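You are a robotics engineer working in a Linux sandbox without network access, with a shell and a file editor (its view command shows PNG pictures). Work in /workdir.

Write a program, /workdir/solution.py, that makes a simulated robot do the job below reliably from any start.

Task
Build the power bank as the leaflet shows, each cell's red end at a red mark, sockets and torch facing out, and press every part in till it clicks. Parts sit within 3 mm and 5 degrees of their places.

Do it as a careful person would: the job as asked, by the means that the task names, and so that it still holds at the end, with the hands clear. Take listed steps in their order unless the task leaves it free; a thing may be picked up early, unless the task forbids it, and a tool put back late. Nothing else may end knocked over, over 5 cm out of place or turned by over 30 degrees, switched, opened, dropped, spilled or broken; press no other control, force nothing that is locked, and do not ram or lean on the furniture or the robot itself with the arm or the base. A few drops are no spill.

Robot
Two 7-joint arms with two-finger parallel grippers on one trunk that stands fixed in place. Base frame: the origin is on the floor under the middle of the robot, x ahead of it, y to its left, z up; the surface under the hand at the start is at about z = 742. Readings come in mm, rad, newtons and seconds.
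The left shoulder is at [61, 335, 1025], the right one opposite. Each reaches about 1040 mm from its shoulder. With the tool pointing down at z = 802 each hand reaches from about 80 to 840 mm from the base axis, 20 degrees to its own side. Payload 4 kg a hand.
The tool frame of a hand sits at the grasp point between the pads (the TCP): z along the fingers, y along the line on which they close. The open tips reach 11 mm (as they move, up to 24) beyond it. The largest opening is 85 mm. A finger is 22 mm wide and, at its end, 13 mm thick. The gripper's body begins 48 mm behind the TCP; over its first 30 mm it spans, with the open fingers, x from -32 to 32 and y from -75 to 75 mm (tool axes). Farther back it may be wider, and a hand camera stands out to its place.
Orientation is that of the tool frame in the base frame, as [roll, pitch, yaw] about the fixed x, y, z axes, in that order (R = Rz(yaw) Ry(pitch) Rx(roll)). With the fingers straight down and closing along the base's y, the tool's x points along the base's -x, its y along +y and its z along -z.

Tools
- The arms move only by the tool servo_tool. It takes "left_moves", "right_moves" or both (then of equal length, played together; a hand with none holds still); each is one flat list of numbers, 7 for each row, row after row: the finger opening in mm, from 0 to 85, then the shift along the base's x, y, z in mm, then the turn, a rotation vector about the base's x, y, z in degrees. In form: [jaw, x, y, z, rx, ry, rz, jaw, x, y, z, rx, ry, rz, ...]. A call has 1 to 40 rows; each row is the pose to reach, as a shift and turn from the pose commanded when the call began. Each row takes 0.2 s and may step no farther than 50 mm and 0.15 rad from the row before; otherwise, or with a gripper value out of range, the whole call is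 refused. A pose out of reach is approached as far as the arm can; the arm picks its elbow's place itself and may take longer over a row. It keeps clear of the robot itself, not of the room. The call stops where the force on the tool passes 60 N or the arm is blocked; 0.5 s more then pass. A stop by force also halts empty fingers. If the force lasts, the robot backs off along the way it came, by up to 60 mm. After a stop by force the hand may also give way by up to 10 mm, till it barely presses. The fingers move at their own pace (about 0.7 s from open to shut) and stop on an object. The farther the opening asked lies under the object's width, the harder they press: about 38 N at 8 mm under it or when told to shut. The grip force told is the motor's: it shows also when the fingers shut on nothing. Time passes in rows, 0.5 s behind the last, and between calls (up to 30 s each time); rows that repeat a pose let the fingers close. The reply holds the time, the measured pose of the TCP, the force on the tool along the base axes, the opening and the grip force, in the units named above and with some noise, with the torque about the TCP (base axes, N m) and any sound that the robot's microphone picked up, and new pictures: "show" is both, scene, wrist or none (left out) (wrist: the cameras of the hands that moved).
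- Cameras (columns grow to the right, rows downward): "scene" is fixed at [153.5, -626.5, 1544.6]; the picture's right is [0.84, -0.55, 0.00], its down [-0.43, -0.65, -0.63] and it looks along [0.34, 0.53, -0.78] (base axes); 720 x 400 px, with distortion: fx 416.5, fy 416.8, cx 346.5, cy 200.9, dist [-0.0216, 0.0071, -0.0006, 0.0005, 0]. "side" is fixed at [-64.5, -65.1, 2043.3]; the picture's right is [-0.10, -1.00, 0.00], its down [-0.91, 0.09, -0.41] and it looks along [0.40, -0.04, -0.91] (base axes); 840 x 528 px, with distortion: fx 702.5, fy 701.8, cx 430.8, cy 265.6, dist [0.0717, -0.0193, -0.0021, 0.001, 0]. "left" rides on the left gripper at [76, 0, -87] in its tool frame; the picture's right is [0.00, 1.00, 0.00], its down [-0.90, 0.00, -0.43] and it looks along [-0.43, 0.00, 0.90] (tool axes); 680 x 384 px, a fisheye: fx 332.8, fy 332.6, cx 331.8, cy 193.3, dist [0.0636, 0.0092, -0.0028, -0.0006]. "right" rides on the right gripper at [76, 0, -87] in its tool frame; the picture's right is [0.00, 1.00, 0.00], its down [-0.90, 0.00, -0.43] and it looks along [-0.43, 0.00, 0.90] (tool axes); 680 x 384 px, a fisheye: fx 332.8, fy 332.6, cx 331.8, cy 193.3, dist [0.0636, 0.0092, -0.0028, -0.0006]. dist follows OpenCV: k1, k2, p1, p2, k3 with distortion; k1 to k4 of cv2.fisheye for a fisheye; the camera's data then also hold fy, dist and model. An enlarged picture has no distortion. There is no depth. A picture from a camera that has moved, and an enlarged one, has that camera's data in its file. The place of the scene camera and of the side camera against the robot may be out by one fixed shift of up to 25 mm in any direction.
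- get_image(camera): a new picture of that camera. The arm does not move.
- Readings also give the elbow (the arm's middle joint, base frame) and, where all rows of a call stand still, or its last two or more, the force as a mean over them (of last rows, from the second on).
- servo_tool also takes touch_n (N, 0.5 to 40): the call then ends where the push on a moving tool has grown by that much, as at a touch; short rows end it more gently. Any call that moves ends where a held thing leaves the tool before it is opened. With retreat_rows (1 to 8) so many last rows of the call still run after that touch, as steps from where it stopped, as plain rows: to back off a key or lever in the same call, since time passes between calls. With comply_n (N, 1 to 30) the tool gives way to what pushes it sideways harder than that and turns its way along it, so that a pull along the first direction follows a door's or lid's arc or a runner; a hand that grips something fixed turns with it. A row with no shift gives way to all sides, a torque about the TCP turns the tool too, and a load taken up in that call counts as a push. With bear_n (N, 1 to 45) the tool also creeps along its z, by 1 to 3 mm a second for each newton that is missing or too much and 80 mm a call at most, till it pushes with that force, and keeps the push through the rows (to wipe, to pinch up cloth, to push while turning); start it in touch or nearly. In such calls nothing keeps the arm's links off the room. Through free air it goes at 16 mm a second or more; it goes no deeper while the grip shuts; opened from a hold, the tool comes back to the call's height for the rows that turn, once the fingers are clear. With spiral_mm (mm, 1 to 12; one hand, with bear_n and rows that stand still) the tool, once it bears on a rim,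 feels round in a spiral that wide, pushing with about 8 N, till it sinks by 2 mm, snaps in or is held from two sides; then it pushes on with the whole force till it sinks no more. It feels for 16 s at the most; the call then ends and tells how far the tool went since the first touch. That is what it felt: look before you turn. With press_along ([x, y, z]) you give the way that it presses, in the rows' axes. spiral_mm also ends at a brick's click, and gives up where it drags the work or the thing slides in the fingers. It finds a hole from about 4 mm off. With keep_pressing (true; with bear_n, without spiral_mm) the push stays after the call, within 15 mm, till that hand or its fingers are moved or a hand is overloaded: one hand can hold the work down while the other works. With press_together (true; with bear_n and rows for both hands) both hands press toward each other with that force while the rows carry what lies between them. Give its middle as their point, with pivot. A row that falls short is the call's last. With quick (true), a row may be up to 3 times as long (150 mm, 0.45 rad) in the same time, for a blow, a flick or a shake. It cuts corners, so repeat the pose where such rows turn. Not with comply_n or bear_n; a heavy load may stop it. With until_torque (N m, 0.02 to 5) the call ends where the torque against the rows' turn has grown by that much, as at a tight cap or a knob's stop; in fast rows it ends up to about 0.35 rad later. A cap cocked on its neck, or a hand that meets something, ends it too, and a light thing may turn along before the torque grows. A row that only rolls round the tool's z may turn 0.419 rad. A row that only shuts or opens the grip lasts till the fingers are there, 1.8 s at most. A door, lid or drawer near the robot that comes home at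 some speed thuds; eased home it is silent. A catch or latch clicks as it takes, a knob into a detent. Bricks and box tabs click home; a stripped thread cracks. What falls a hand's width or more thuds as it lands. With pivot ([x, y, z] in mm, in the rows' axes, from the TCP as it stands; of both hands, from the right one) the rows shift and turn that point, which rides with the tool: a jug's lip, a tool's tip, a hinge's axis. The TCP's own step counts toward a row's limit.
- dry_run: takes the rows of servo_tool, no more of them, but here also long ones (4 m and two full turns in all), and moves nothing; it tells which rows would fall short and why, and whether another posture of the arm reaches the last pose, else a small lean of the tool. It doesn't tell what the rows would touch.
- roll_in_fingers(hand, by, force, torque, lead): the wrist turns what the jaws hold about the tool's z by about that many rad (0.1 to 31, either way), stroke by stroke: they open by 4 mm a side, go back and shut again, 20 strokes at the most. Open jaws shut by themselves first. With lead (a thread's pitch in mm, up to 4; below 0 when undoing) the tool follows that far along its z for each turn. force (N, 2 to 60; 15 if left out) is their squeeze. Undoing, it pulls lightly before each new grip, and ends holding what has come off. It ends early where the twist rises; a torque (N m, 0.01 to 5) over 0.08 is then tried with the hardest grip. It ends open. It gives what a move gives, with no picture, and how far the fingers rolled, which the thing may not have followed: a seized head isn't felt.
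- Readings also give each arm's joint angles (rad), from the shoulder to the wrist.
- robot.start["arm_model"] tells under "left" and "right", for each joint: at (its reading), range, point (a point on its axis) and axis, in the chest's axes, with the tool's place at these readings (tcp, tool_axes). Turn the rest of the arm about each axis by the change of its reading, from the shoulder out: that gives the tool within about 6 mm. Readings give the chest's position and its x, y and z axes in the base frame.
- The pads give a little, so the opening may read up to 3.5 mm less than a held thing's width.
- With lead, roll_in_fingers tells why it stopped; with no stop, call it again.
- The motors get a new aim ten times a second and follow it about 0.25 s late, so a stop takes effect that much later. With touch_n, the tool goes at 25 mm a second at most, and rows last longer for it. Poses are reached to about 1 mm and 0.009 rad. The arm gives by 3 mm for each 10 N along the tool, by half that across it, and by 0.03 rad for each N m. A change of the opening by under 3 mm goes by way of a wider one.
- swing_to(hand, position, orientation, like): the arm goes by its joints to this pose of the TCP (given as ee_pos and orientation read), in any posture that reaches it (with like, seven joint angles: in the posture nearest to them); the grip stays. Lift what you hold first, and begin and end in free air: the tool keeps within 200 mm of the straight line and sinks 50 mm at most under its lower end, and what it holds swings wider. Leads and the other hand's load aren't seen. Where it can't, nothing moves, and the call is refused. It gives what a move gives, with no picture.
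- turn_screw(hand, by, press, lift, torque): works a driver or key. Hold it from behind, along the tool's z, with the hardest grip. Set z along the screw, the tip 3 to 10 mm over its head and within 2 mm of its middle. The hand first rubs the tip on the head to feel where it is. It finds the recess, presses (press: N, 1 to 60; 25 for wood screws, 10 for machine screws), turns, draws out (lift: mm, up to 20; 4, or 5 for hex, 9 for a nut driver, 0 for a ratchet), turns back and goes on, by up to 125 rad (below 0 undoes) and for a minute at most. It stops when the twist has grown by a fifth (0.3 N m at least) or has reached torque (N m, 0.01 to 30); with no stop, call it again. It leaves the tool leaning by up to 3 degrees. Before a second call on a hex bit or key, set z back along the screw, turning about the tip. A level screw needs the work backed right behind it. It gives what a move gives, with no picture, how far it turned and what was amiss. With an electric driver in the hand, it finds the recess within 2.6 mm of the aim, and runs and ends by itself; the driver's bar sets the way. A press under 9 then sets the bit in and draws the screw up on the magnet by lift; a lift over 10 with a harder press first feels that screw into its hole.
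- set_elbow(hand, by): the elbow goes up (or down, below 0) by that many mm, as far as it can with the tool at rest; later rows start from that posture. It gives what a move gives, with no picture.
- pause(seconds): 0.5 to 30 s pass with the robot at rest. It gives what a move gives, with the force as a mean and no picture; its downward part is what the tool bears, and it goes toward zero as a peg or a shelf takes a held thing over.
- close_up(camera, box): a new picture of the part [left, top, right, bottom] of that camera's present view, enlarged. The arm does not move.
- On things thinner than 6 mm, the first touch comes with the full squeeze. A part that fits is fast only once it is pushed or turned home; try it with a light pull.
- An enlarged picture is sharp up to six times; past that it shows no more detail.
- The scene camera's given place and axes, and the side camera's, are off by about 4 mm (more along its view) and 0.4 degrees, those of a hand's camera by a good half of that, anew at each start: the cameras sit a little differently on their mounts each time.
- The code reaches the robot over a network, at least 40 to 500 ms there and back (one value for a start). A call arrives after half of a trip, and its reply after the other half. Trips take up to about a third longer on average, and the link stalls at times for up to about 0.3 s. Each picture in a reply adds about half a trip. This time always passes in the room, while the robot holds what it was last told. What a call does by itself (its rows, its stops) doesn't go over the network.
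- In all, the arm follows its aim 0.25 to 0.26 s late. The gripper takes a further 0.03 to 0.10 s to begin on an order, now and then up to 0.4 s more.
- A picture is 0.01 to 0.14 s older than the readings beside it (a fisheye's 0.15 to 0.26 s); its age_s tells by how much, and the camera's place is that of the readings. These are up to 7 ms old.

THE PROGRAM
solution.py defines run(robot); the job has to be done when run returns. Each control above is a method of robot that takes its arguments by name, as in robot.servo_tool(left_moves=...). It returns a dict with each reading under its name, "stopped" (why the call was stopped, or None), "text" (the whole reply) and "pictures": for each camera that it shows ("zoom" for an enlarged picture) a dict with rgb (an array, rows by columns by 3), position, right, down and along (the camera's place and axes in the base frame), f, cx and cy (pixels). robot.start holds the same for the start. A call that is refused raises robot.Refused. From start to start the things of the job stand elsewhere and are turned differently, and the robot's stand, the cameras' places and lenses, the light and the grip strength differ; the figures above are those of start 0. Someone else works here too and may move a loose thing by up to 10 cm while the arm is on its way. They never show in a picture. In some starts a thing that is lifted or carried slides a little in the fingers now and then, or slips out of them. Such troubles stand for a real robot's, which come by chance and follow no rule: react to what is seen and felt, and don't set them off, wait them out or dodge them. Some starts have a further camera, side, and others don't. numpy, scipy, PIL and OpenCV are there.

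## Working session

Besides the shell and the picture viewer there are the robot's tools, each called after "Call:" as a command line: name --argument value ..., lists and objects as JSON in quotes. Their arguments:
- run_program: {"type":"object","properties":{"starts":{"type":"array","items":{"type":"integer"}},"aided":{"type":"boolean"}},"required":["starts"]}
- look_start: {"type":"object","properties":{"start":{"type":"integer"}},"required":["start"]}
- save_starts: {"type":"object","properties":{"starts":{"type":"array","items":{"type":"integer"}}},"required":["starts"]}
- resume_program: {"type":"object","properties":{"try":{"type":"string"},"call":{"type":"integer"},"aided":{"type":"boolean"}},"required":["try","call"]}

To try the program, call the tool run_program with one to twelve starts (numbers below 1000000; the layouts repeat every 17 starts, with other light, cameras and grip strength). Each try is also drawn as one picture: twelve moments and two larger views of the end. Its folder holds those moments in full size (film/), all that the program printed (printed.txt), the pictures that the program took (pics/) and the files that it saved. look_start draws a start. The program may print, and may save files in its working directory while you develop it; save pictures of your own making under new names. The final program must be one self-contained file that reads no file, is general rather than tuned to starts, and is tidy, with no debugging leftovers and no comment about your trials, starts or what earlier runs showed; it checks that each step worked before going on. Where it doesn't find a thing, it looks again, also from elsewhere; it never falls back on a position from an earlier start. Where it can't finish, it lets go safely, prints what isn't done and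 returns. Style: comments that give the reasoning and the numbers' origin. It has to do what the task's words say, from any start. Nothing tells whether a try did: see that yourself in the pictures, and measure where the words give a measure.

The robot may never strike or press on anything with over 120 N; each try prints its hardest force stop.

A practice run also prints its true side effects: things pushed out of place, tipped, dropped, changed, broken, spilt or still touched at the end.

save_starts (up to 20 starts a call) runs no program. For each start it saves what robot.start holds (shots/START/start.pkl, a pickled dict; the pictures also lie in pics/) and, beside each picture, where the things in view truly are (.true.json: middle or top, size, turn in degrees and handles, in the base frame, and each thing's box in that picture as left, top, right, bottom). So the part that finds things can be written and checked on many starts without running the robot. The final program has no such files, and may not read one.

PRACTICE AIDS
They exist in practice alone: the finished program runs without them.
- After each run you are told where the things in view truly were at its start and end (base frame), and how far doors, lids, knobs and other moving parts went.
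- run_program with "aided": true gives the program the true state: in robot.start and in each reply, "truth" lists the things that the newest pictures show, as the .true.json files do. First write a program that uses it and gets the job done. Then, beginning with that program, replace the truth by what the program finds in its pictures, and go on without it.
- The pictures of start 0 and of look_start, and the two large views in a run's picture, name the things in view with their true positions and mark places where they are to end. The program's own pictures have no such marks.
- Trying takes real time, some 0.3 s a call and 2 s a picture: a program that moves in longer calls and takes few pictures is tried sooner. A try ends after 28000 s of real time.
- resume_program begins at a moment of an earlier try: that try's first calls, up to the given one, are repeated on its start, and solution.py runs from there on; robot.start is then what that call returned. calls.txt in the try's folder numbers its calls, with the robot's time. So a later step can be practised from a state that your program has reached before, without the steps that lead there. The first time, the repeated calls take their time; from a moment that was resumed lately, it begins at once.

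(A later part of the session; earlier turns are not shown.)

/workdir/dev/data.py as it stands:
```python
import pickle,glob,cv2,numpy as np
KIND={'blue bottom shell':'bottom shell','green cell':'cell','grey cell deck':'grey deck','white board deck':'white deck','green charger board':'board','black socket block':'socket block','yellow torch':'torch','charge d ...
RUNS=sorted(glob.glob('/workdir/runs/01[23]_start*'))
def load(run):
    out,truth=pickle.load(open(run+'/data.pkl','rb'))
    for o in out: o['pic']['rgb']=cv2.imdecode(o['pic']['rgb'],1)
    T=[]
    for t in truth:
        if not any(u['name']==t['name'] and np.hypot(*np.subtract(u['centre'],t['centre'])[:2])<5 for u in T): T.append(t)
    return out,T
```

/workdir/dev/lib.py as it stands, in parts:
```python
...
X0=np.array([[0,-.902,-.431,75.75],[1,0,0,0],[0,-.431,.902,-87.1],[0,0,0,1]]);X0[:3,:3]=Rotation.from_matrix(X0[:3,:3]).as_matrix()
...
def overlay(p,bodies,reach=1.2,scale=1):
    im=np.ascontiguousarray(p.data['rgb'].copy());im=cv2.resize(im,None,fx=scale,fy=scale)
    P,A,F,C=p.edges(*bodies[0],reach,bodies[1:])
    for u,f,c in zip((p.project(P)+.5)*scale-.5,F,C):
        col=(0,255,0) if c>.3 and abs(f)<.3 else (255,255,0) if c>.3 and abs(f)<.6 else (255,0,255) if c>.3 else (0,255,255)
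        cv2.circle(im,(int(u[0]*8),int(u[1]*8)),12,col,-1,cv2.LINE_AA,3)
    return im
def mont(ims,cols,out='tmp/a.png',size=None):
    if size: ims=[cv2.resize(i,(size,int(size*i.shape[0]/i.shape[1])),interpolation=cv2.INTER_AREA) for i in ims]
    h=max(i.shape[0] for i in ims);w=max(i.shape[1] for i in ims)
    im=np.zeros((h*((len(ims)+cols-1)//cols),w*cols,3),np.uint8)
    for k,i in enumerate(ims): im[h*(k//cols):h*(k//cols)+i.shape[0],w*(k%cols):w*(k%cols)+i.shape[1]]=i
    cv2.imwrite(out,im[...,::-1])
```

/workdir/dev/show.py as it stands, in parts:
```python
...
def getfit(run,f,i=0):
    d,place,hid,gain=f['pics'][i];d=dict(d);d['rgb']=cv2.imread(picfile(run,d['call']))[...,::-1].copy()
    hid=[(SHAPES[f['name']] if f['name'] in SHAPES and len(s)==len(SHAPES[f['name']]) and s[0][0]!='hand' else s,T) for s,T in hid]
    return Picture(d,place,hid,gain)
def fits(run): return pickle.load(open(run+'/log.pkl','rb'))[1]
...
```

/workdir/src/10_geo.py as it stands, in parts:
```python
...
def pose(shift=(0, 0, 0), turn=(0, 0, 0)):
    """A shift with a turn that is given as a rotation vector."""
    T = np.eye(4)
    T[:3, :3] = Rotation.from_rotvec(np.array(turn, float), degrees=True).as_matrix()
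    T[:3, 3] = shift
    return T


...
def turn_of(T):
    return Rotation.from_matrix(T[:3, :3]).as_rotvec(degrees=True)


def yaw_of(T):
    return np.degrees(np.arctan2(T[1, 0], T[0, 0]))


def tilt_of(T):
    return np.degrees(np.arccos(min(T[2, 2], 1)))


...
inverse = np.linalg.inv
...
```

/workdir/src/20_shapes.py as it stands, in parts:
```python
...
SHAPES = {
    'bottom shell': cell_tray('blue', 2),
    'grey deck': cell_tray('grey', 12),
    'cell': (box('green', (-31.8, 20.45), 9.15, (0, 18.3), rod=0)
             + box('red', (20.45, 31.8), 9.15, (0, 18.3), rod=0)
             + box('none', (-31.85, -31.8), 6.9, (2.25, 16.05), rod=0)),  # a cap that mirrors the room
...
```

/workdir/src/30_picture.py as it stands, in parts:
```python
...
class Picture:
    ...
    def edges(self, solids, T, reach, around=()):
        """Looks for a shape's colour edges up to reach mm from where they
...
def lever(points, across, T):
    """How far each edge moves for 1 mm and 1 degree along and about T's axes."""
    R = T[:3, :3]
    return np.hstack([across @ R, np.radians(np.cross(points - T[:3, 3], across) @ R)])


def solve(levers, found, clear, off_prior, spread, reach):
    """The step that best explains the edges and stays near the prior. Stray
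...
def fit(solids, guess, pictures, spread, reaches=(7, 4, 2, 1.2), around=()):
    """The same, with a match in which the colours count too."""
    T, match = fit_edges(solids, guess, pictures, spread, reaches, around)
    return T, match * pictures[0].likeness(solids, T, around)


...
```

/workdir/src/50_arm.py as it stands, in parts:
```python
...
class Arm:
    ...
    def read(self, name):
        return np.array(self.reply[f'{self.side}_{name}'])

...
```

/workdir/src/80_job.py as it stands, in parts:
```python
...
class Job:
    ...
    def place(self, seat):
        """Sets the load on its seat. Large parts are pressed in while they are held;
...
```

View /workdir/tmp/a.png

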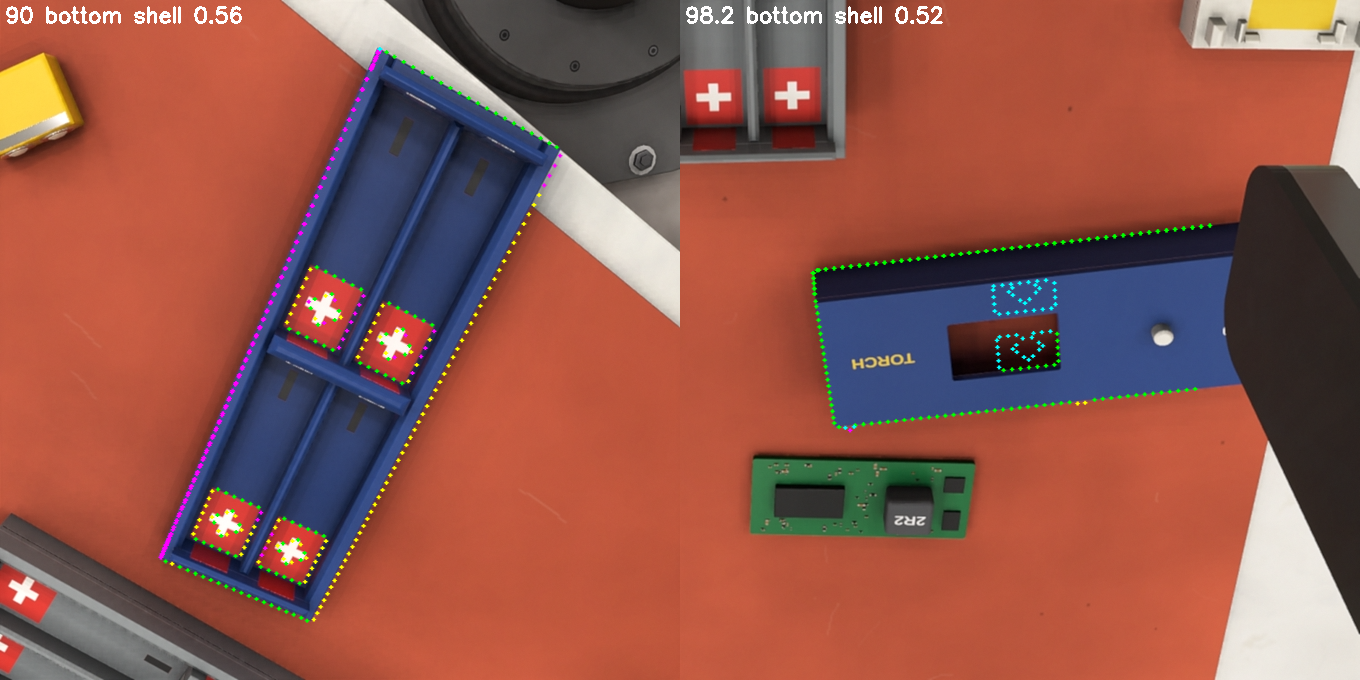

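```bash
cd /workdir && cat dev/lib.py dev/tcal.py dev/build.sh; cat > tmp/t1.py <<'E'
import sys;sys.path[:0]=['/workdir/dev']
from show import *
run='/workdir/runs/027_start200';F=fits(run)
f=[f for f in F if f['pics'][0][0]['call']==90][0]
p=getfit(run,f)
log=pickle.load(open(run+'/log.pkl','rb'))[0]
r=log[88][2]
tool=pose(r['left_ee_pos'],Rotation.from_euler('xyz',r['left_orientation']).as_rotvec(degrees=True))
print(inverse(tool)@p.place, p.data['f'],p.data['position'], p.place[:3,3])
s=SHAPES['bottom shell']
T,m=fit(s,f['T'],[p],(6,6,6,1,1,5));print(T[:3,3],yaw_of(T),tilt_of(T),m)
T,m=fit(s,f['T'],[p],(6,6,0.01,.01,.01,5));print(T[:3,3],yaw_of(T),tilt_of(T),m)
E
python3 tmp/t1.py
```

```text
import sys,glob,os
sys.path[:0]=['/workdir/dev']
from data import *
np.set_printoptions(precision=2,suppress=True,linewidth=170)
for _f in sorted(glob.glob('/workdir/src/*.py')): exec(compile(open(_f).read(),_f,'exec'))
def truepose(t):
    k=KIND[t['name']]
    return k,flat(t['centre'][0],t['centre'][1],t['centre'][2]-9.2 if k=='cell' else t['foot_top_z'][0],t['yaw'])
X0=np.array([[0,-.902,-.431,75.75],[1,0,0,0],[0,-.431,.902,-87.1],[0,0,0,1]]);X0[:3,:3]=Rotation.from_matrix(X0[:3,:3]).as_matrix()
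def pic(o,mount=X0):
    p=Picture(o['pic'],o['tool']@mount,[(gripper(o['jaw']),o['tool'])],1);p.tool=o['tool'];return p
def overlay(p,bodies,reach=1.2,scale=1):
    im=np.ascontiguousarray(p.data['rgb'].copy());im=cv2.resize(im,None,fx=scale,fy=scale)
    P,A,F,C=p.edges(*bodies[0],reach,bodies[1:])
    for u,f,c in zip((p.project(P)+.5)*scale-.5,F,C):
        col=(0,255,0) if c>.3 and abs(f)<.3 else (255,255,0) if c>.3 and abs(f)<.6 else (255,0,255) if c>.3 else (0,255,255)
        cv2.circle(im,(int(u[0]*8),int(u[1]*8)),12,col,-1,cv2.LINE_AA,3)
    return im
def mont(ims,cols,out='tmp/a.png',size=None):
    if size: ims=[cv2.resize(i,(size,int(size*i.shape[0]/i.shape[1])),interpolation=cv2.INTER_AREA) for i in ims]
    h=max(i.shape[0] for i in ims);w=max(i.shape[1] for i in ims)
    im=np.zeros((h*((len(ims)+cols-1)//cols),w*cols,3),np.uint8)
    for k,i in enumerate(ims): im[h*(k//cols):h*(k//cols)+i.shape[0],w*(k%cols):w*(k%cols)+i.shape[1]]=i
    cv2.imwrite(out,im[...,::-1])
import sys;sys.path[:0]=['/workdir/dev']
from show import *
import types
def cal(run,calls,verbose=True):
    F=[f for f in fits(run) if f['name']=='bottom shell' and f['pics'][0][0]['call'] in calls]
    views=[(f['pics'][0][2][0][1],getfit(run,f)) for f in F]
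    arm=Arm.__new__(Arm);first=arm.mount=inverse(views[0][0])@views[0][1].place
    T,m=arm.calibrate(SHAPES['bottom shell'],F[0]['guess'],views)
    d=arm.mount@inverse(first)
    print(run[-8:],'guess',F[0]['guess'][:3,3],round(yaw_of(F[0]['guess']),2),'->',T[:3,3],round(yaw_of(T),2),f'm{m:.2f}','mount',arm.mount[:3,3]-first[:3,3],turn_of(d))
    for tool,p in views if verbose else ():
        p.place=tool@arm.mount;U,mm=fit(SHAPES['bottom shell'],T,[p],(6,6,4,.3,.3,3));d=inverse(T)@U
        print('   ',d[:3,3],turn_of(d),round(mm,2),'in tool',apply(inverse(tool),T[:3,3]),'lean',round(np.degrees(np.arccos(-tool[2,2]))))
if __name__=='__main__':
    cal('/workdir/runs/018_start141',range(10,45));cal('/workdir/runs/018_start141',range(90,111));cal('/workdir/runs/018_start105',range(100,123));cal('/workdir/runs/018_start132',range(13,34))
#!/bin/sh
cd /workdir; if [ "$1" = final ]; then cat src/*.py > solution.py; else cat src/*.py dev/hooks.py $1 > solution.py; fi; python3 -m py_compile solution.py && wc -l solution.py
[[  0.    -0.9   -0.43  75.8 ]
 [  1.     0.    -0.     0.5 ]
 [  0.    -0.43   0.9  -87.42]
 [  0.     0.     0.     1.  ]] 888.5 [280.2 -65.9 998.8] [279.8  -66.39 999.14]
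[323.48 -32.46 741.51] 10.05328674176417 0.46768061668943806 0.9923753904931738
[323.5  -32.35 741.1 ] 10.056532698746313 0.103340646880901 0.9951372976956316
```

```bash
cd /workdir && cat > tmp/t1.py <<'E'
import sys;sys.path[:0]=['/workdir/dev']
from show import *
run='/workdir/runs/027_start200';F=fits(run)
f=[f for f in F if f['pics'][0][0]['call']==90][0]
p=getfit(run,f)
tool=f['pics'][0][2][0][1]
T=[f for f in F if f['pics'][0][0]['call']==38][0]['T']
s=SHAPES['bottom shell']
import json
st=json.load(open(glob.glob(run+'/pics/000_left.json')[0]));print(st)
log=pickle.load(open(run+'/log.pkl','rb'))[0]
stated=mount=pose((76,0,-87))@np.block([[X0[:3,:3],np.zeros((3,1))],[np.zeros((1,3)),np.ones((1,1))]])
stated=mount=inverse(tool)@p.place
spread = np.array([5, 5, 5, 0.3, 0.3, 0.3, 30, 30, 0.02, 0.05, 0.05, 10])
ims=[]
for reach in (9,4,1.5,1.2,1.2,1.2):
    p.place=tool@mount
    ims.append(overlay(p,[(s,T)],reach))
    points, across, found, clear = p.edges(s, T, reach)
    levers = np.hstack([-lever(points, across, p.place), lever(points, across, T)])
    off = inverse(stated) @ mount
    step = solve(levers,found,clear, np.r_[off[:3, 3], turn_of(off), np.zeros(6)], spread, reach)
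    mount, T = mount @ pose(step[:3], step[3:6]), T @ pose(step[6:9], step[9:])
    print(reach,step,np.percentile(found,[10,50,90]))
mont(ims[:4],2,size=520)
E
python3 tmp/t1.py
```

```text
{'position': [357.4, 154.4, 1151.5], 'right': [-0.0013, 1.0, 0.0014], 'down': [0.9035, 0.0006, 0.4287], 'along': [0.4287, 0.0019, -0.9035], 'f': 332.8, 'cx': 331.8, 'cy': 193.3, 'fy': 332.6, 'dist': [0.0636, 0.0092, -0.0028, -0.0006], 'model': 'fisheye', 'age_s': 0.196}
9 [-0.03 -0.15  0.24 -0.14 -0.22 -0.1   0.46  1.62  0.    0.    0.01  0.24] [0.41 2.3  2.62]
4 [ 0.03  0.06 -0.04  0.02  0.01  0.   -0.08  0.04  0.    0.    0.01  0.  ] [-0.1  0.   0.1]
1.5 [-0.   -0.    0.    0.01  0.04  0.02 -0.13  0.15  0.    0.    0.    0.01] [-0.1  0.   0.1]
1.2 [ 0.   -0.01  0.01  0.    0.02  0.01 -0.06  0.09  0.    0.    0.    0.  ] [-0.1  -0.    0.09]
1.2 [ 0.    0.   -0.    0.    0.    0.   -0.01  0.01  0.    0.    0.    0.  ] [-0.11  0.    0.09]
1.2 [ 0.   -0.    0.    0.    0.    0.   -0.01  0.01  0.    0.    0.    0.  ] [-0.11 -0.    0.09]
```

```bash
cd /workdir && cat > tmp/t1.py <<'E'
import sys;sys.path[:0]=['/workdir/dev']
from show import *
run='/workdir/runs/027_start200';F=fits(run)
f=[f for f in F if f['pics'][0][0]['call']==90][0]
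p=getfit(run,f)
tool=f['pics'][0][2][0][1]
T=[f for f in F if f['pics'][0][0]['call']==38][0]['T']
s=SHAPES['bottom shell']
import json
st=json.load(open(glob.glob(run+'/pics/000_left.json')[0]))
print(open(run+'/calls.txt').read()[:300])
M=inverse(tool)@p.place
print(M, turn_of(inverse(X0)@M))
log=pickle.load(open(run+'/log.pkl','rb'))[0]
# stated mount: from the pictures' own data
d=p.data
ax=Rotation.from_matrix(np.transpose([d[k] for k in('right','down','along')]))
S=inverse(tool)@pose(d['position'],ax.as_rotvec(degrees=True));print(S[:3,3],turn_of(inverse(X0)@S))
for stated in (X0,pose((75.8,.5,-87.4),turn_of(X0))):
  mount=stated;U=T
  spread = np.array([5, 5, 5, 0.3, 0.3, 0.3, 30, 30, 0.02, 0.05, 0.05, 10])
  for reach in (9,4,1.5,1.2,1.2):
    p.place=tool@mount
    points, across, found, clear = p.edges(s, U, reach)
    levers = np.hstack([-lever(points, across, p.place), lever(points, across, U)])
    off = inverse(stated) @ mount
    step = solve(levers,found,clear, np.r_[off[:3, 3], turn_of(off), np.zeros(6)], spread, reach)
    mount, U = mount @ pose(step[:3], step[3:6]), U @ pose(step[6:9], step[9:])
    print(reach,step,np.percentile(found,[10,50,90]),U[:3,3])
E
python3 tmp/t1.py
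```

```text
1 8.6 s servo_tool
2 13.6 s servo_tool
3 22.2 s servo_tool
4 27.2 s servo_tool
5 31.8 s servo_tool
6 32.9 s pause
7 34.0 s pause
8 34.0 s get_image
9 35.7 s pause
10 35.8 s close_up
11 39.6 s servo_tool
12 44.9 s servo_tool
13 46.5 s servo_tool
14 49.9 s servo_tool
15 51.0 s pause
16 51.1 s close_up
[[  0.    -0.9   -0.43  75.8 ]
 [  1.     0.    -0.     0.5 ]
 [  0.    -0.43   0.9  -87.42]
 [  0.     0.     0.     1.  ]] [-0.03 -0.16 -0.2 ]
[ 75.19   0.66 -87.08] [ 0.1   0.11 -0.02]
9 [-0.03  0.   -0.08 -0.18 -0.3  -0.15  0.56  1.66 -0.    0.01  0.01  0.12] [0.67 2.6  2.82] [324.71 -32.88 741.1 ]
4 [ 0.03  0.06 -0.04  0.04  0.01  0.   -0.16  0.02 -0.    0.01  0.01  0.  ] [-0.1   0.02  0.11] [324.55 -32.89 741.1 ]
1.5 [-0.01 -0.   -0.    0.01  0.07  0.03 -0.17  0.29 -0.    0.    0.01  0.01] [-0.11  0.01  0.1 ] [324.33 -32.64 741.1 ]
1.2 [-0.   -0.16  0.32 -0.07  0.11  0.05 -0.02  0.54  0.    0.    0.01 -0.04] [-0.2  -0.07  0.07] [324.21 -32.11 741.11]
1.2 [ 0.    0.01 -0.02 -0.04  0.09  0.05 -0.04  0.51  0.   -0.    0.01  0.01] [-0.05 -0.02  0.13] [324.09 -31.61 741.11]
9 [-0.05 -0.13  0.2  -0.18 -0.28 -0.14  0.23  2.16  0.    0.01  0.01  0.13] [0.93 3.06 3.29] [324.3  -32.44 741.1 ]
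4 [ 0.05  0.06 -0.05  0.03 -0.01 -0.01 -0.11 -0.05  0.    0.01  0.01 -0.  ] [-0.11  0.01  0.1 ] [324.2  -32.51 741.1 ]
1.5 [-0.01 -0.   -0.    0.01  0.07  0.03 -0.16  0.28  0.    0.    0.01  0.01] [-0.11  0.01  0.1 ] [324.   -32.26 741.1 ]
1.2 [-0.   -0.16  0.32 -0.07  0.11  0.06 -0.02  0.54  0.    0.    0.01 -0.04] [-0.2  -0.07  0.07] [323.88 -31.73 741.1 ]
1.2 [ 0.    0.01 -0.02 -0.04  0.09  0.05 -0.03  0.51  0.   -0.    0.01  0.01] [-0.05 -0.02  0.13] [323.76 -31.23 741.11]
```

```bash
cd /workdir && for d in runs/02[1267]_*; do echo -n "$(basename $d) "; awk '/find_stack/{f=1} f&&/fit bottom/{printf "%s z%s | ", $6, $10} /feel 2/{if(f){printf " || "}; f=0} /level/{printf "L%s ",$4}' $d/trace.txt | cut -c1-200; echo; done; grep -h "fit bottom shell" runs/027_start202/trace.txt | head -30; grep -n TROUBLE runs/027_start202/trace.txt
```

```text
021_start178 m0.89 z738.68] | m0.17 z738.96] | m0.54 z738.7 |  || L741.4 

022_start179 m0.99 z743.25] | m0.14 z741.88] | m0.30 z740.98] |  || L741.6999999999999 

022_start180 m0.91 z738.35] | m0.17 z738.48] | m0.34 z739.59] |  || L741.8 

022_start181 m0.96 z739.35] | m0.17 z739.8 | m0.31 z741.19] |  || L741.6999999999999 

022_start182 m0.94 z743.35] | m0.15 z743.62] | m0.39 z743.62] |  || L741.6 

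022_start183 m0.78 z744.78] | m0.14 z744.87] | m0.30 z745.68] |  || L741.5 

022_start184 m0.98 z735.5 | m0.11 z735.41] | m0.51 z734.94] |  || L741.6 

022_start185 m1.00 z742.19] | m0.16 z742.22] | m0.26 z742.27] |  || L741.6999999999999 

022_start186 m0.97 z743.28] | m0.16 z743.33] | m0.45 z744.6 |  || L741.1999999999999 

022_start187 m0.05 z-142.97 | m0.03 z-142.2 | m0.02 z-140.82 | m0.95 z-175.57 | m0.16 z-175.6 | m0.43 z-163.3 |  || L741.1 

022_start188 m0.92 z739.13] | m0.15 z739.07] | m0.40 z740.65] |  || L741.6999999999999 

022_start189 m0.90 z746.55] | m0.16 z746.53] | m0.45 z747.66] |  || L741.6999999999999 

022_start190 m0.90 z746.31] | m0.17 z746.33] | m0.38 z746.78] |  || L741.8 

026_start191 m0.43 z-125.72 | m0.00 z-125.25 | m0.91 z-150.7 |  || L741.5 

026_start192 m0.91 z744.61] | m0.16 z744.58] | m0.38 z745.93] |  || L741.6999999999999 

026_start193 m0.87 z741.22] | m0.17 z741.26] | m0.40 z741.42] |  || L741.6999999999999 

026_start194 m0.91 z739.9 | m0.15 z739.89] | m0.36 z741.1 |  || L741.9 

027_start195 m0.85 z741.29] | m0.16 z741.58] | m0.47 z741.39] |  || L741.1999999999999 

027_start196 m0.99 z739.82] | m0.14 z738.27] | m0.33 z737.32] |  || L741.5 

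027_start197 m0.91 z742.97] | m0.17 z743.02] | m0.35 z743.68] |  || L741.0 

027_start198 m0.96 z739.77] | m0.17 z739.84] | m0.29 z741.52] |  || L741.6999999999999 

027_start199 m0.94 z739.74] | m0.15 z739.98] | m0.39 z740.09] |  || L741.6 

027_start200 m0.71 z743.07] | m0.14 z742.13] | m0.32 z743.26] |  || L741.1 m0.29 z-150.83 | m0.04 z-151.4 | m0.52 z-147.29 |  || L740.5 m0.29 z-150.87 | m0.02 z-151.78 | m0.52 z-147.38 |  || L740.5 m0.29 z-150.61 

027_start201 m0.98 z742.67] | m0.11 z741.88] | m0.49 z741.51] |  || L741.4 

027_start202 m1.00 z734.36] | m0.17 z734.44] | m0.34 z735.13] |  || L742.1999999999999 m0.99 z733.99] | m0.14 z734.18] | m0.57 z735.08] |  || L741.4 

027_start203 m0.97 z742.5 | m0.16 z742.51] | m0.48 z743.95] |  || L741.6 

027_start204 m0.06 z-139.49 | m0.03 z-138.44 | m0.03 z-137.63 | m0.94 z-172.46 | m0.16 z-172.5 | m0.42 z-160.25 |  || L741.6 

027_start205 m0.93 z737.94] | m0.15 z737.91] | m0.41 z739.43] |  || L741.6 

027_start206 m0.93 z743.88] | m0.16 z743.81] | m0.45 z744.52] |  || L741.6999999999999 

[10 36]    fit bottom shell m1.00 e1.00 [440.98   9.   734.36] y91.3 t0.0 d [ 3.6   0.9  -7.64] [-0.01  0.04 -0.72] pic [10]
[10 36]    fit bottom shell m0.17 e0.63 [440.97   8.97 734.44] y-88.7 t0.0 d [-3.57 -0.9  -7.56] [ 0.   -0.03 -0.72] pic [10]
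[10 36]    fit bottom shell m0.34 e0.40 [441.54 -16.2  735.13] y-88.7 t0.0 d [-3.6  -1.22 -6.87] [ 0.   -0.01 -0.72] pic [10]
[17 55]    fit bottom shell m0.35 e0.51 [448.65   8.29 742.2 ] y90.8 t0.0 d [-0.  0.  0.] [-0.  0. -0.] pic [17]
[23 63]    fit bottom shell m0.99 e1.00 [451.32 -63.25 733.99] y90.9 t0.0 d [ 0.92  0.65 -8.01] [-0.01  0.03 -1.12] pic [23]
[23 63]    fit bottom shell m0.14 e0.50 [451.3  -63.3  734.18] y-89.1 t0.0 d [-0.88 -0.67 -7.82] [ 0.   -0.02 -1.11] pic [23]
[23 63]    fit bottom shell m0.57 e0.62 [451.69 -88.42 735.08] y-89.1 t0.0 d [-0.96 -1.15 -6.92] [ 0.  -0.  -1.1] pic [23]
[30 82]    fit bottom shell m0.99 e1.00 [450.06 -62.7  741.4 ] y90.9 t0.0 d [0. 0. 0.] [-0. -0.  0.] pic [30]
[34 88]    fit bottom shell m0.94 e0.95 [450.19 -63.9  741.4 ] y90.9 t0.0 d [-0. -0. -0.] [-0.  0. -0.] pic [34]
[38 95]    fit bottom shell m0.89 e0.90 [450.77 -63.94 741.4 ] y91.0 t0.0 d [-0. -0. -0.] [0. 0. 0.] pic [38]
[41 100]    fit bottom shell m0.99 e1.00 [450.2 -64.3 741.4] y90.7 t0.1 d [ 0. -0. -0.] [ 0.  0. -0.] pic [41]
[46 108]    fit bottom shell m0.93 e0.94 [450.25 -64.18 741.4 ] y90.8 t0.1 d [ 0. -0. -0.] [-0. -0.  0.] pic [46]
[51 117]    fit bottom shell m0.97 e0.97 [450.21 -64.2  741.4 ] y90.7 t0.1 d [0. 0. 0.] [-0. -0. -0.] pic [51]
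[54 121]    fit bottom shell m0.97 e0.99 [450.23 -64.26 741.4 ] y90.7 t0.1 d [-0. -0.  0.] [0. 0. 0.] pic [54]
[100 188]    fit bottom shell m0.99 e1.00 [450.9  -62.52 741.4 ] y90.8 t0.1 d [ 0.  0. -0.] [-0. -0.  0.] pic [100]
[105 194]    fit bottom shell m0.97 e0.98 [449.64 -63.68 741.4 ] y90.8 t0.1 d [-0.  0.  0.] [-0. -0. -0.] pic [105]
[108 200]    fit bottom shell m0.85 e0.85 [449.81 -63.74 741.4 ] y90.5 t0.1 d [0. 0. 0.] [-0.  0. -0.] pic [108]
[111 205]    fit bottom shell m1.00 e1.00 [450.36 -64.17 741.4 ] y90.9 t0.2 d [-0.  0. -0.] [ 0.  0. -0.] pic [111]
[115 212]    fit bottom shell m0.99 e0.99 [450.33 -64.11 741.4 ] y90.8 t0.2 d [ 0. -0.  0.] [ 0. -0. -0.] pic [115]
[120 221]    fit bottom shell m0.97 e0.98 [450.38 -64.1  741.4 ] y90.8 t0.2 d [-0. -0. -0.] [ 0. -0. -0.] pic [120]
[123 226]    fit bottom shell m0.99 e1.00 [450.41 -64.04 741.4 ] y90.9 t0.2 d [ 0. -0. -0.] [ 0. -0.  0.] pic [123]
[160 287]    fit bottom shell m0.92 e0.92 [450.25 -63.89 741.42] y90.9 t0.2 d [0.15 0.15 0.03] [-0.    0.   -0.01] pic [160]
[166 296]    fit bottom shell m0.99 e1.00 [450.42 -64.08 741.67] y90.9 t0.0 d [-0.19 -0.17  0.27] [-0.   -0.01  0.04] pic [166]
9:[17 55] TROUBLE in calibrate the views of the bottom shell disagree
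```

```bash
cd /workdir && cat runs/02[1267]_*/trace.txt | grep "fit stack" | awk '{print substr($5,2)}' | sort -n | awk '{a[NR]=$1} END{print NR; for(p=0;p<=10;p++) printf "%s ", a[int(NR*p/100)+1]; print ""; for(p=10;p<100;p+=10) printf "%s ", a[int(NR*p/100)+1]}'; echo; grep "fit stack m0.[0-5]" runs/02[127]_*/trace.txt | cut -c1-130 | head -40
```

```text
1361
0.00 0.01 0.03 0.62 0.64 0.66 0.68 0.69 0.70 0.71 0.72 
0.72 0.76 0.80 0.84 0.87 0.89 0.92 0.94 0.96 
runs/022_start183/trace.txt:[231 369]    fit stack m0.00 e0.00 [325.01 -37.75 741.5 ] y11.0 t0.0 d [-0. -0.  0.] [0. 0. 0.] pic [2
runs/022_start184/trace.txt:[309 582]    fit stack m0.00 e0.00 [390.93 -97.97 741.6 ] y-94.5 t0.0 d [0. 0. 0.] [ 0.  0. -0.] pic [
runs/022_start186/trace.txt:[787 1382]    fit stack m0.52 e0.53 [485.47 -38.23 739.97] y5.8 t0.0 d [ 0.5  -0.64 -1.23] [-0.   0.  
runs/022_start189/trace.txt:[699 1356]    fit stack m0.03 e1.00 [356.6  -62.27 741.64] y88.0 t0.0 d [-4.26 -0.65 -0.06] [-0.    0.
runs/022_start189/trace.txt:[703 1360]    fit stack m0.01 e0.05 [ 721.54 -239.94  741.9 ] y-83.5 t0.0 d [-8.54 -0.96  0.2 ] [ 0.  
runs/022_start189/trace.txt:[703 1360]    fit stack m0.03 e0.12 [ 715.4  -239.88  744.42] y90.2 t0.0 d [10.09  6.9   2.72] [ -0.04
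runs/022_start189/trace.txt:[703 1360]    fit stack m0.02 e0.09 [ 715.45 -227.79  744.3 ] y90.2 t0.0 d [-3.39  3.92  2.6 ] [ -0.04
runs/027_start197/trace.txt:[585 1186]    fit stack m0.03 e0.97 [317.07  -0.36 740.97] y-94.0 t0.0 d [ 0.34  0.43 -0.03] [-0.  0. 
runs/027_start197/trace.txt:[634 1274]    fit stack m0.02 e0.69 [317.23  -0.82 740.98] y-94.1 t0.0 d [ 0.87 -0.1  -0.02] [ 0.    0
runs/027_start201/trace.txt:[368 678]    fit stack m0.00 e0.00 [391.67 -98.42 741.4 ] y-94.4 t0.0 d [-0.  0.  0.] [ 0.  0. -0.] pi
runs/027_start201/trace.txt:[372 682]    fit stack m0.11 e0.15 [500.83 225.08 741.39] y0.1 t0.0 d [-4.03  1.75 -0.01] [-0.   -0.  
runs/027_start201/trace.txt:[372 682]    fit stack m0.05 e0.15 [505.53 225.07 741.42] y-179.9 t0.0 d [-0.62 -2.4   0.02] [-0.   -0
runs/027_start201/trace.txt:[372 682]    fit stack m0.07 e0.25 [474.41 225.04 741.37] y-179.9 t0.0 d [ 4.99  1.97 -0.03] [0.   0. 
runs/027_start201/trace.txt:[374 684]    fit stack m0.02 e0.03 [527.12 244.98 741.39] y18.1 t0.0 d [ 0.58  0.   -0.01] [-0.    0. 
runs/027_start201/trace.txt:[374 684]    fit stack m0.01 e0.02 [522.19 240.98 741.37] y-164.8 t0.0 d [ 5.42  2.07 -0.03] [-0.    0
runs/027_start201/trace.txt:[374 684]    fit stack m0.01 e0.02 [500.01 235.53 741.38] y-165.0 t0.0 d [ 2.94 -0.4  -0.02] [-0.    0
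runs/027_start201/trace.txt:[376 686]    fit stack m0.06 e0.11 [472.09 261.18 741.46] y-89.9 t0.0 d [-8.35  0.98  0.06] [-0.   -0.
runs/027_start201/trace.txt:[376 686]    fit stack m0.02 e0.09 [468.8  256.68 741.38] y94.9 t0.0 d [ 4.5   3.05 -0.02] [-0.    0. 
runs/027_start201/trace.txt:[376 686]    fit stack m0.05 e0.09 [471.91 273.58 741.36] y90.3 t0.0 d [-4.6  -2.95 -0.04] [ 0.   -0. 
runs/027_start203/trace.txt:[569 1034]    fit stack m0.00 e0.00 [484.09 -37.08 741.6 ] y5.6 t0.0 d [0. 0. 0.] [0. 0. 0.] pic [569]
runs/027_start203/trace.txt:[591 1066]    fit stack m0.00 e0.00 [483.95 -37.53 741.6 ] y5.3 t0.0 d [-0.  0.  0.] [ 0.  0. -0.] pic
runs/027_start204/trace.txt:[347 594]    fit stack m0.00 e0.00 [ 380.74 -170.79  741.6 ] y-149.6 t0.0 d [-0.  0.  0.] [0. 0. 0.] p
runs/027_start204/trace.txt:[351 597]    fit stack m0.02 e0.03 [494.39  84.05 741.73] y-80.3 t0.0 d [ 8.93 -0.22  0.13] [-0.    0.
runs/027_start204/trace.txt:[351 597]    fit stack m0.01 e0.03 [494.67  84.05 741.78] y98.3 t0.0 d [-8.98 -0.06  0.18] [ 0.   -0. 
runs/027_start204/trace.txt:[351 597]    fit stack m0.01 e0.02 [488.46 117.52 741.53] y106.1 t0.0 d [-0.14  0.25 -0.07] [0.   0.  
runs/027_start204/trace.txt:[353 598]    fit stack m0.09 e0.26 [455.81 218.23 741.61] y-13.0 t0.0 d [ 5.54 -7.19  0.01] [-0.    0.
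runs/027_start204/trace.txt:[353 598]    fit stack m0.10 e0.25 [455.81 218.23 741.61] y167.0 t0.0 d [-5.54  7.18  0.01] [ 0.   -0.
runs/027_start204/trace.txt:[353 598]    fit stack m0.02 e0.04 [431.96 229.9  741.69] y160.4 t0.0 d [-4.34  4.38  0.09] [-0.    0.
runs/027_start204/trace.txt:[355 600]    fit stack m0.01 e0.01 [444.58  93.31 741.73] y-130.8 t0.0 d [11.31  2.38  0.13] [0.   0. 
runs/027_start204/trace.txt:[355 600]    fit stack m0.01 e0.02 [449.3  100.25 741.66] y48.9 t0.0 d [-3.09 -0.67  0.06] [ 0.   -0. 
runs/027_start204/trace.txt:[355 600]    fit stack m0.01 e0.02 [468.74 125.52 741.61] y35.2 t0.0 d [3.24 4.01 0.01] [-0.   -0.   -
runs/027_start206/trace.txt:[375 651]    fit stack m0.56 e0.67 [354.27 -56.49 741.8 ] y87.1 t0.0 d [ 0.44 -0.14  0.1 ] [ 0.01 -0. 
runs/027_start206/trace.txt:[411 707]    fit stack m0.00 e0.00 [355.68 -58.21 741.7 ] y88.4 t0.0 d [0. 0. 0.] [0. 0. 0.] pic [411]
```

```bash
cd /workdir && grep -n "TROUBLE\|=====\|HEARD.*thud" runs/027_start197/trace.txt | tail -32 | cut -c1-150
```

```text
96:[142 283] ===== cell (-35.5, -11, 2.7) try 0 fast 0 0
131:[176 349] ===== cell (-35.5, 11, 2.7) try 0 fast 1 1
165:[209 409] ===== cell (35.5, -11, 2.7) try 0 fast 2 2
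181:[223 446] TROUBLE in go the part slipped out of the fingers
187:[233 458] ===== cell (35.5, -11, 2.7) try 1 fast 2 2
222:[268 533] ===== cell (35.5, 11, 2.7) try 0 fast 3 3
257:[304 604] ===== grey deck (0, 0, 12) try 0 fast 4 4
287:[334 656] ===== cell (-35.5, -11, 24.8) try 0 fast 5 5
322:[370 731] ===== cell (-35.5, 11, 24.8) try 0 fast 6 6
361:[413 832] ===== cell (35.5, -11, 24.8) try 0 fast 7 7
399:[451 918] ===== cell (35.5, 11, 24.8) try 0 fast 8 8
423:[470 962] ===== cell (35.5, 11, 24.8) try 1 fast 8 8
457:[504 1027] ===== white deck (0, 0, 34) try 0 fast 9 9
486:[535 1086] ===== board (0, 0, 48) try 0 fast 10 10
520:[572 1163] ===== socket block (-59, 0, 48) try 0 fast 11 11
533:[580 1178] TROUBLE in pick the socket block is not where it was
551:[596 1202] ===== socket block (-59, 0, 48) try 1 fast 11 11
576:[612 1234] TROUBLE in pick the fingers did not close on the socket block
580:[619 1244] ===== socket block (-59, 0, 48) try 2 fast 11 11
599:[628 1264] TROUBLE in pick the socket block is not where it was
752:[674 1338] ===== socket block (-59, 0, 48) try 3 fast 11 11
761:[677 1348] TROUBLE in pick the socket block is not where it was
901:[718 1413] ===== socket block (-59, 0, 48) try 4 fast 11 11
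957:[791 1552] ===== torch (60, 0, 48) try 0 fast 12 12
1000:[831 1629] ===== display (18, 0, 53) try 0 fast 13 13
1035:[874 1711] ===== top shell (0, 0, 48) try 0 fast 14 14
1064:[900 1765] ===== button (-30, 0, 64) try 0 fast 15 15
```

```bash
cd /workdir && sed -n 520,602p runs/027_start197/trace.txt | cut -c1-190
```

```text
[572 1163] ===== socket block (-59, 0, 48) try 0 fast 11 11
[572 1163] pick
[572 1163]   plan right [ 0. 90.  0.  6.  0.  0.  0.  0.] [ 462.52 -391.8   740.29] y124.7 t0.3 ov 0.0 tool [ -0.  -0. 223.]
[575 1170]    fit socket block m0.82 e0.84 [ 462.97 -391.68  739.39] y124.7 t0.3 d [-0.15 -0.44 -0.9 ] [-0.08 -0.02 -0.01] pic [575]
[575 1170]   plan right [ 0. 90.  0.  6.  0.  0.  0.  0.] [ 462.97 -391.68  739.39] y124.7 t0.3 ov 0.0 tool [ -0.  -0. 223.]
[577 1176]    feel 5 free tool-goal [-1.05 -0.35  0.41] z 796.4 F [-0.7  0.3 -1.1]
[577 1176]    settle 1.2 n 0 [-1.05 -0.35  0.41] [ 0.21  0.2  -0.35]
[580 1178]    fit socket block m0.00 e0.00 [ 462.97 -391.68  739.39] y124.7 t0.3 d [ 0. -0.  0.] [ 0. -0. -0.] pic [580]
[580 1178]    fit socket block m0.00 e0.00 [ 462.97 -391.68  739.39] y124.7 t0.3 d [ 0. -0.  0.] [ 0. -0. -0.] pic [580]
[580 1178]    fit socket block m0.00 e0.00 [ 464.92 -394.5   739.72] y124.7 t18.3 d [0. 0. 0.] [-0.  0.  0.] pic [580]
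[580 1178]    fit socket block m0.00 e0.00 [ 461.05 -388.91  740.13] y124.7 t17.7 d [ 0.  0. -0.] [-0. -0. -0.] pic [580]
[580 1178]    fit socket block m0.00 e0.00 [ 460.19 -393.6   740.08] y124.7 t18.0 d [ 0. -0.  0.] [ 0. -0. -0.] pic [580]
[580 1178]    fit socket block m0.00 e0.00 [ 465.78 -389.73  739.78] y124.7 t18.0 d [0. 0. 0.] [-0.  0. -0.] pic [580]
[580 1178] TROUBLE in pick the socket block is not where it was
[580 1178] recover
[585 1186]    fit stack m0.03 e0.97 [317.07  -0.36 740.97] y-94.0 t0.0 d [ 0.34  0.43 -0.03] [-0.  0.  0.] pic [585]
[591 1192]    fit socket block m0.26 e0.29 [ 460.98 -438.1   741.02] y-52.2 t0.0 d [ 1.11 -1.94  0.02] [ 0.   0.  -2.2] pic [591]
[591 1192]    fit socket block m0.01 e0.07 [ 460.06 -437.67  741.01] y131.7 t0.0 d [-0.19  2.37  0.01] [-0.    0.    1.75] pic [591]
[591 1192]    fit socket block m0.35 e0.37 [ 462.   -439.61  739.66] y-52.7 t16.0 d [ 2.93 -2.13 -1.34] [  4.33 -15.35  -2.1 ] pic [591]
[591 1192]    fit socket block m0.36 e0.39 [ 461.87 -439.71  739.54] y-52.5 t15.4 d [ 6.59 -2.3   0.27] [  3.43 -33.08  -1.51] pic [591]
[591 1192]    fit socket block m0.36 e0.39 [ 461.4  -440.29  738.73] y-52.0 t15.7 d [-1.23 -3.03 -2.78] [-1.59  2.36 -1.9 ] pic [591]
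[591 1192]    fit socket block m0.38 e0.40 [ 463.85 -437.11  745.16] y-53.7 t20.4 d [ 2.2  -1.29  4.06] [ -3.38 -14.41   0.48] pic [591]
[591 1192]    fit socket block m0.51 e0.55 [ 461.58 -438.56  746.66] y-50.0 t24.9 d [ 1.85 -0.07  5.52] [ -3.05 -12.84  -4.51] pic [591]
[591 1192]    fit socket block m0.01 e0.11 [ 459.49 -439.26  739.1 ] y125.6 t11.1 d [-1.04  3.83 -1.9 ] [10.84 -2.46 -4.15] pic [591]
[591 1192]    fit socket block m0.01 e0.06 [ 462.17 -442.    737.19] y133.4 t16.4 d [-0.09  3.54 -4.37] [-5.59 -2.38  3.18] pic [591]
[591 1192]    fit socket block m0.01 e0.07 [ 458.75 -437.32  740.83] y121.2 t20.1 d [-2.61  3.14 -0.13] [ 9.31  0.82 -8.52] pic [591]
[591 1192]    fit socket block m0.01 e0.12 [ 460.33 -438.13  743.46] y130.7 t16.0 d [-0.71 -0.32  1.97] [-2.5   3.78 -0.43] pic [591]
[591 1192]    fit socket block m0.01 e0.06 [ 458.3  -435.11  743.78] y144.0 t18.1 d [2.91 4.49 3.98] [-0.18 -2.79 13.8 ] pic [591]
[591 1192]   scan - [] + [('socket block', '[ 461.58 -438.56  746.66] y-50.0 t24.9')]
[594 1200]    fit stack m0.84 e0.89 [317.14  -0.29 739.99] y-94.0 t0.0 d [ 0.26  0.5  -1.01] [-0.03 -0.   -0.01] pic [594]
[596 1202]   scan - [] + []
[596 1202] ===== socket block (-59, 0, 48) try 1 fast 11 11
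[596 1202] pick
[596 1202]   plan right [ 0. 90.  0.  6.  0.  0.  0.  0.] [ 461.58 -438.56  746.66] y-50.0 t24.9 ov 0.0 tool [-24.   8.  33.]
[598 1210]    tidy 1 [  12.   31.   37.  109.  -24.   48. -122.] [   6.   29.   27.  108.  -18.   47. -128.] [ 273. -289. 1385.]
[601 1213]    fit socket block m0.32 e0.34 [ 456.5  -442.96  748.78] y-49.7 t24.8 d [ 0.59 -7.   -0.51] [-0.04  0.23  0.4 ] pic [601]
[601 1213]    fit socket block m0.43 e0.45 [ 457.98 -441.62  743.55] y-52.8 t20.2 d [-0.71 -3.32 -4.53] [ 2.12  5.75 -0.9 ] pic [601]
[601 1213]    fit socket block m0.40 e0.43 [ 457.16 -440.7   744.55] y-54.5 t19.0 d [ 2.82 -3.8  -2.95] [ 1.69 -6.61 -0.42] pic [601]
[601 1213]    fit socket block m0.42 e0.45 [ 459.09 -443.25  742.96] y-49.9 t25.6 d [-4.14 -3.14 -5.3 ] [ 2.04 14.09 -1.7 ] pic [601]
[601 1213]    fit socket block m0.39 e0.42 [ 460.76 -440.81  740.66] y-52.4 t13.8 d [-0.25 -5.17 -5.83] [10.22  2.03 -2.49] pic [601]
[601 1213]    fit socket block m0.41 e0.44 [ 456.62 -441.96  746.84] y-52.9 t23.8 d [-0.53 -1.47 -2.84] [16.23  5.7   0.05] pic [601]
[601 1213]   plan right [ 0. 90.  0.  6.  0.  0.  0.  0.] [ 457.98 -441.62  743.55] y-52.8 t20.2 ov 0.0 tool [-18.  10.  36.]
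[604 1219]    tidy 2 [  23.   40.   33.  101.   -2.   53. -138.] [  12.   37.   16.  100.   10.   53. -150.] [ 312. -231. 1344.]
[605 1222]    feel 5 free tool-goal [-0.1  -0.2  -0.07] z 796.6 F [-1.  -0.8 -0.4]
[605 1222]    settle 1.2 n 0 [-0.1  -0.2  -0.07] [-0.18  0.13 -0.25]
[608 1225]    fit socket block m0.26 e0.28 [ 458.13 -441.93  743.52] y-53.0 t20.2 d [ 0.33 -0.04 -0.1 ] [ 0.02  0.02 -0.25] pic [608]
[608 1225]    fit socket block m0.38 e0.41 [ 460.17 -442.33  739.59] y-51.9 t28.9 d [ 1.29  2.57 -3.56] [-7.58 -4.22 -0.79] pic [608]
[608 1225]    fit socket block m0.39 e0.43 [ 458.62 -440.98  742.16] y-54.9 t29.2 d [ 3.37  1.28 -0.3 ] [-10.47 -14.1   -2.3 ] pic [608]
[608 1225]    fit socket block m0.37 e0.40 [ 461.98 -442.32  734.67] y-51.3 t23.3 d [-4.31  5.53 -7.69] [ 0.04 11.99 -0.47] pic [608]
[608 1225]    fit socket block m0.39 e0.43 [ 460.93 -441.55  738.32] y-52.3 t10.8 d [ 0.93 -0.99 -5.03] [-1.53 -2.14  0.39] pic [608]
[608 1225]    fit socket block m0.40 e0.43 [ 458.37 -441.92  744.11] y-52.9 t32.8 d [0.55 3.19 1.16] [ 4.97 -1.13 -0.91] pic [608]
[608 1225]    fit socket block m0.32 e0.35 [ 456.86 -441.64  746.32] y-53.8 t22.0 d [-0.73 -2.12  1.48] [10.37  2.97  0.54] pic [608, 601]
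[609 1228]    settle 1 n 1 [-0.02  0.07  0.51] [-0.24 -0.23 -0.23]
[610 1230]    feel 4 free tool-goal [0.35 0.66 1.17] z 774.0 F [ 0.2 -0.1  1.5]
[611 1232]    grip 0 0.0 F [0.1 1.3 7.1]
[612 1234]    grip 30 29.8 F [-1.3  0.2  0.6]
[612 1234] TROUBLE in pick the fingers did not close on the socket block
[612 1234] recover
[617 1242]    fit stack m0.69 e0.79 [317.4    0.04 740.96] y-94.0 t0.0 d [-0.35  0.23 -0.04] [-0.01  0.   -0.01] pic [617]
[619 1244]   scan - [] + []
[619 1244] ===== socket block (-59, 0, 48) try 2 fast 11 11
[619 1244] pick
[619 1244]   plan right [  2.3 270.   -5.6   6.    0.    0.    0.    0. ] [ 456.86 -441.64  746.32] y-53.8 t22.0 ov 0.0 tool [-18.  13. 216.]
[622 1254]    fit socket block m0.20 e0.21 [ 461.18 -439.47  744.57] y-50.9 t22.0 d [ 0.58  5.11 -0.01] [0.02 0.07 3.06] pic [622]
[622 1254]    fit socket block m0.40 e0.41 [ 460.2  -439.52  738.16] y-55.5 t11.5 d [-0.73  6.59 -6.19] [ 9.48  5.03 -0.33] pic [622]
[622 1254]    fit socket block m0.39 e0.41 [ 458.39 -438.85  741.4 ] y-58.4 t22.5 d [ 2.56  4.38 -3.05] [-0.97 -4.39  0.12] pic [622]
[622 1254]    fit socket block m0.40 e0.42 [ 458.34 -441.12  730.14] y-54.1 t29.8 d [ -9.38   7.15 -13.01] [-8.48 20.87  2.3 ] pic [622]
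[622 1254]    fit socket block m0.43 e0.44 [ 461.32 -438.79  737.44] y-55.6 t4.2 d [-0.75  2.3  -8.19] [-0.66  4.67 -1.63] pic [622]
[622 1254]    fit socket block m0.41 e0.43 [ 458.61 -440.35  743.21] y-55.8 t47.4 d [-0.38  7.   -0.34] [-8.58  5.52  2.43] pic [622]
[622 1254]   plan right [  2.3 270.   -5.6   6.    0.    0.    0.    0. ] [ 461.44 -438.73  738.5 ] y-55.6 t4.2 ov 0.0 tool [ -4.   1. 226.]
[624 1259]    tidy 1 [-31.  33. -27. 109.  26.  45.  22.] [-25.  32. -19. 109.  20.  44.  28.] [ 252. -449. 1380.]
[625 1262]    feel 5 free tool-goal [-1.34  0.84  0.52] z 795.8 F [-0.2  0.  -0.7]
[626 1263]    settle 1.2 n 1 [-0.64 -0.36 -0.18] [ 0.2  -0.12 -0.12]
[628 1264]    fit socket block m0.37 e0.39 [ 461.62 -438.76  738.67] y-56.0 t4.2 d [0.14 0.11 0.17] [ 0.03 -0.02 -0.32] pic [628]
[628 1264]    fit socket block m0.39 e0.42 [ 462.71 -437.77  740.  ] y-55.5 t5.1 d [-0.    1.49  1.59] [8.17 0.5  0.14] pic [628]
[628 1264]    fit socket block m0.26 e0.28 [ 463.88 -434.62  744.23] y-57.2 t9.4 d [-0.18  3.98  5.98] [-2.81 -8.57 -1.17] pic [628]
[628 1264]    fit socket block m0.39 e0.41 [ 461.35 -440.33  736.18] y-55.5 t8.6 d [-3.07 -0.83 -2.36] [ 0.58 12.31 -0.27] pic [628]
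[628 1264]    fit socket block m0.40 e0.42 [ 463.46 -436.87  741.7 ] y-55.3 t7.5 d [-0.26  0.02  2.82] [-7.16  1.51  0.07] pic [628]
[628 1264]    fit socket block m0.37 e0.40 [ 460.34 -440.88  736.57] y-54.6 t22.4 d [ 1.08  2.12 -1.93] [ 0.32 -5.14 -0.88] pic [628]
[628 1264] TROUBLE in pick the socket block is not where it was
[628 1264] recover
[634 1274]    fit stack m0.02 e0.69 [317.23  -0.82 740.98] y-94.1 t0.0 d [ 0.87 -0.1  -0.02] [ 0.    0.   -0.11] pic [634]
[640 1280]    fit socket block m0.09 e0.10 [ 260.56 -270.04  781.1 ] y-179.8 t0.1 d [-0.02 -4.02  0.1 ] [ 0.06  0.   -9.75] pic [640]
```

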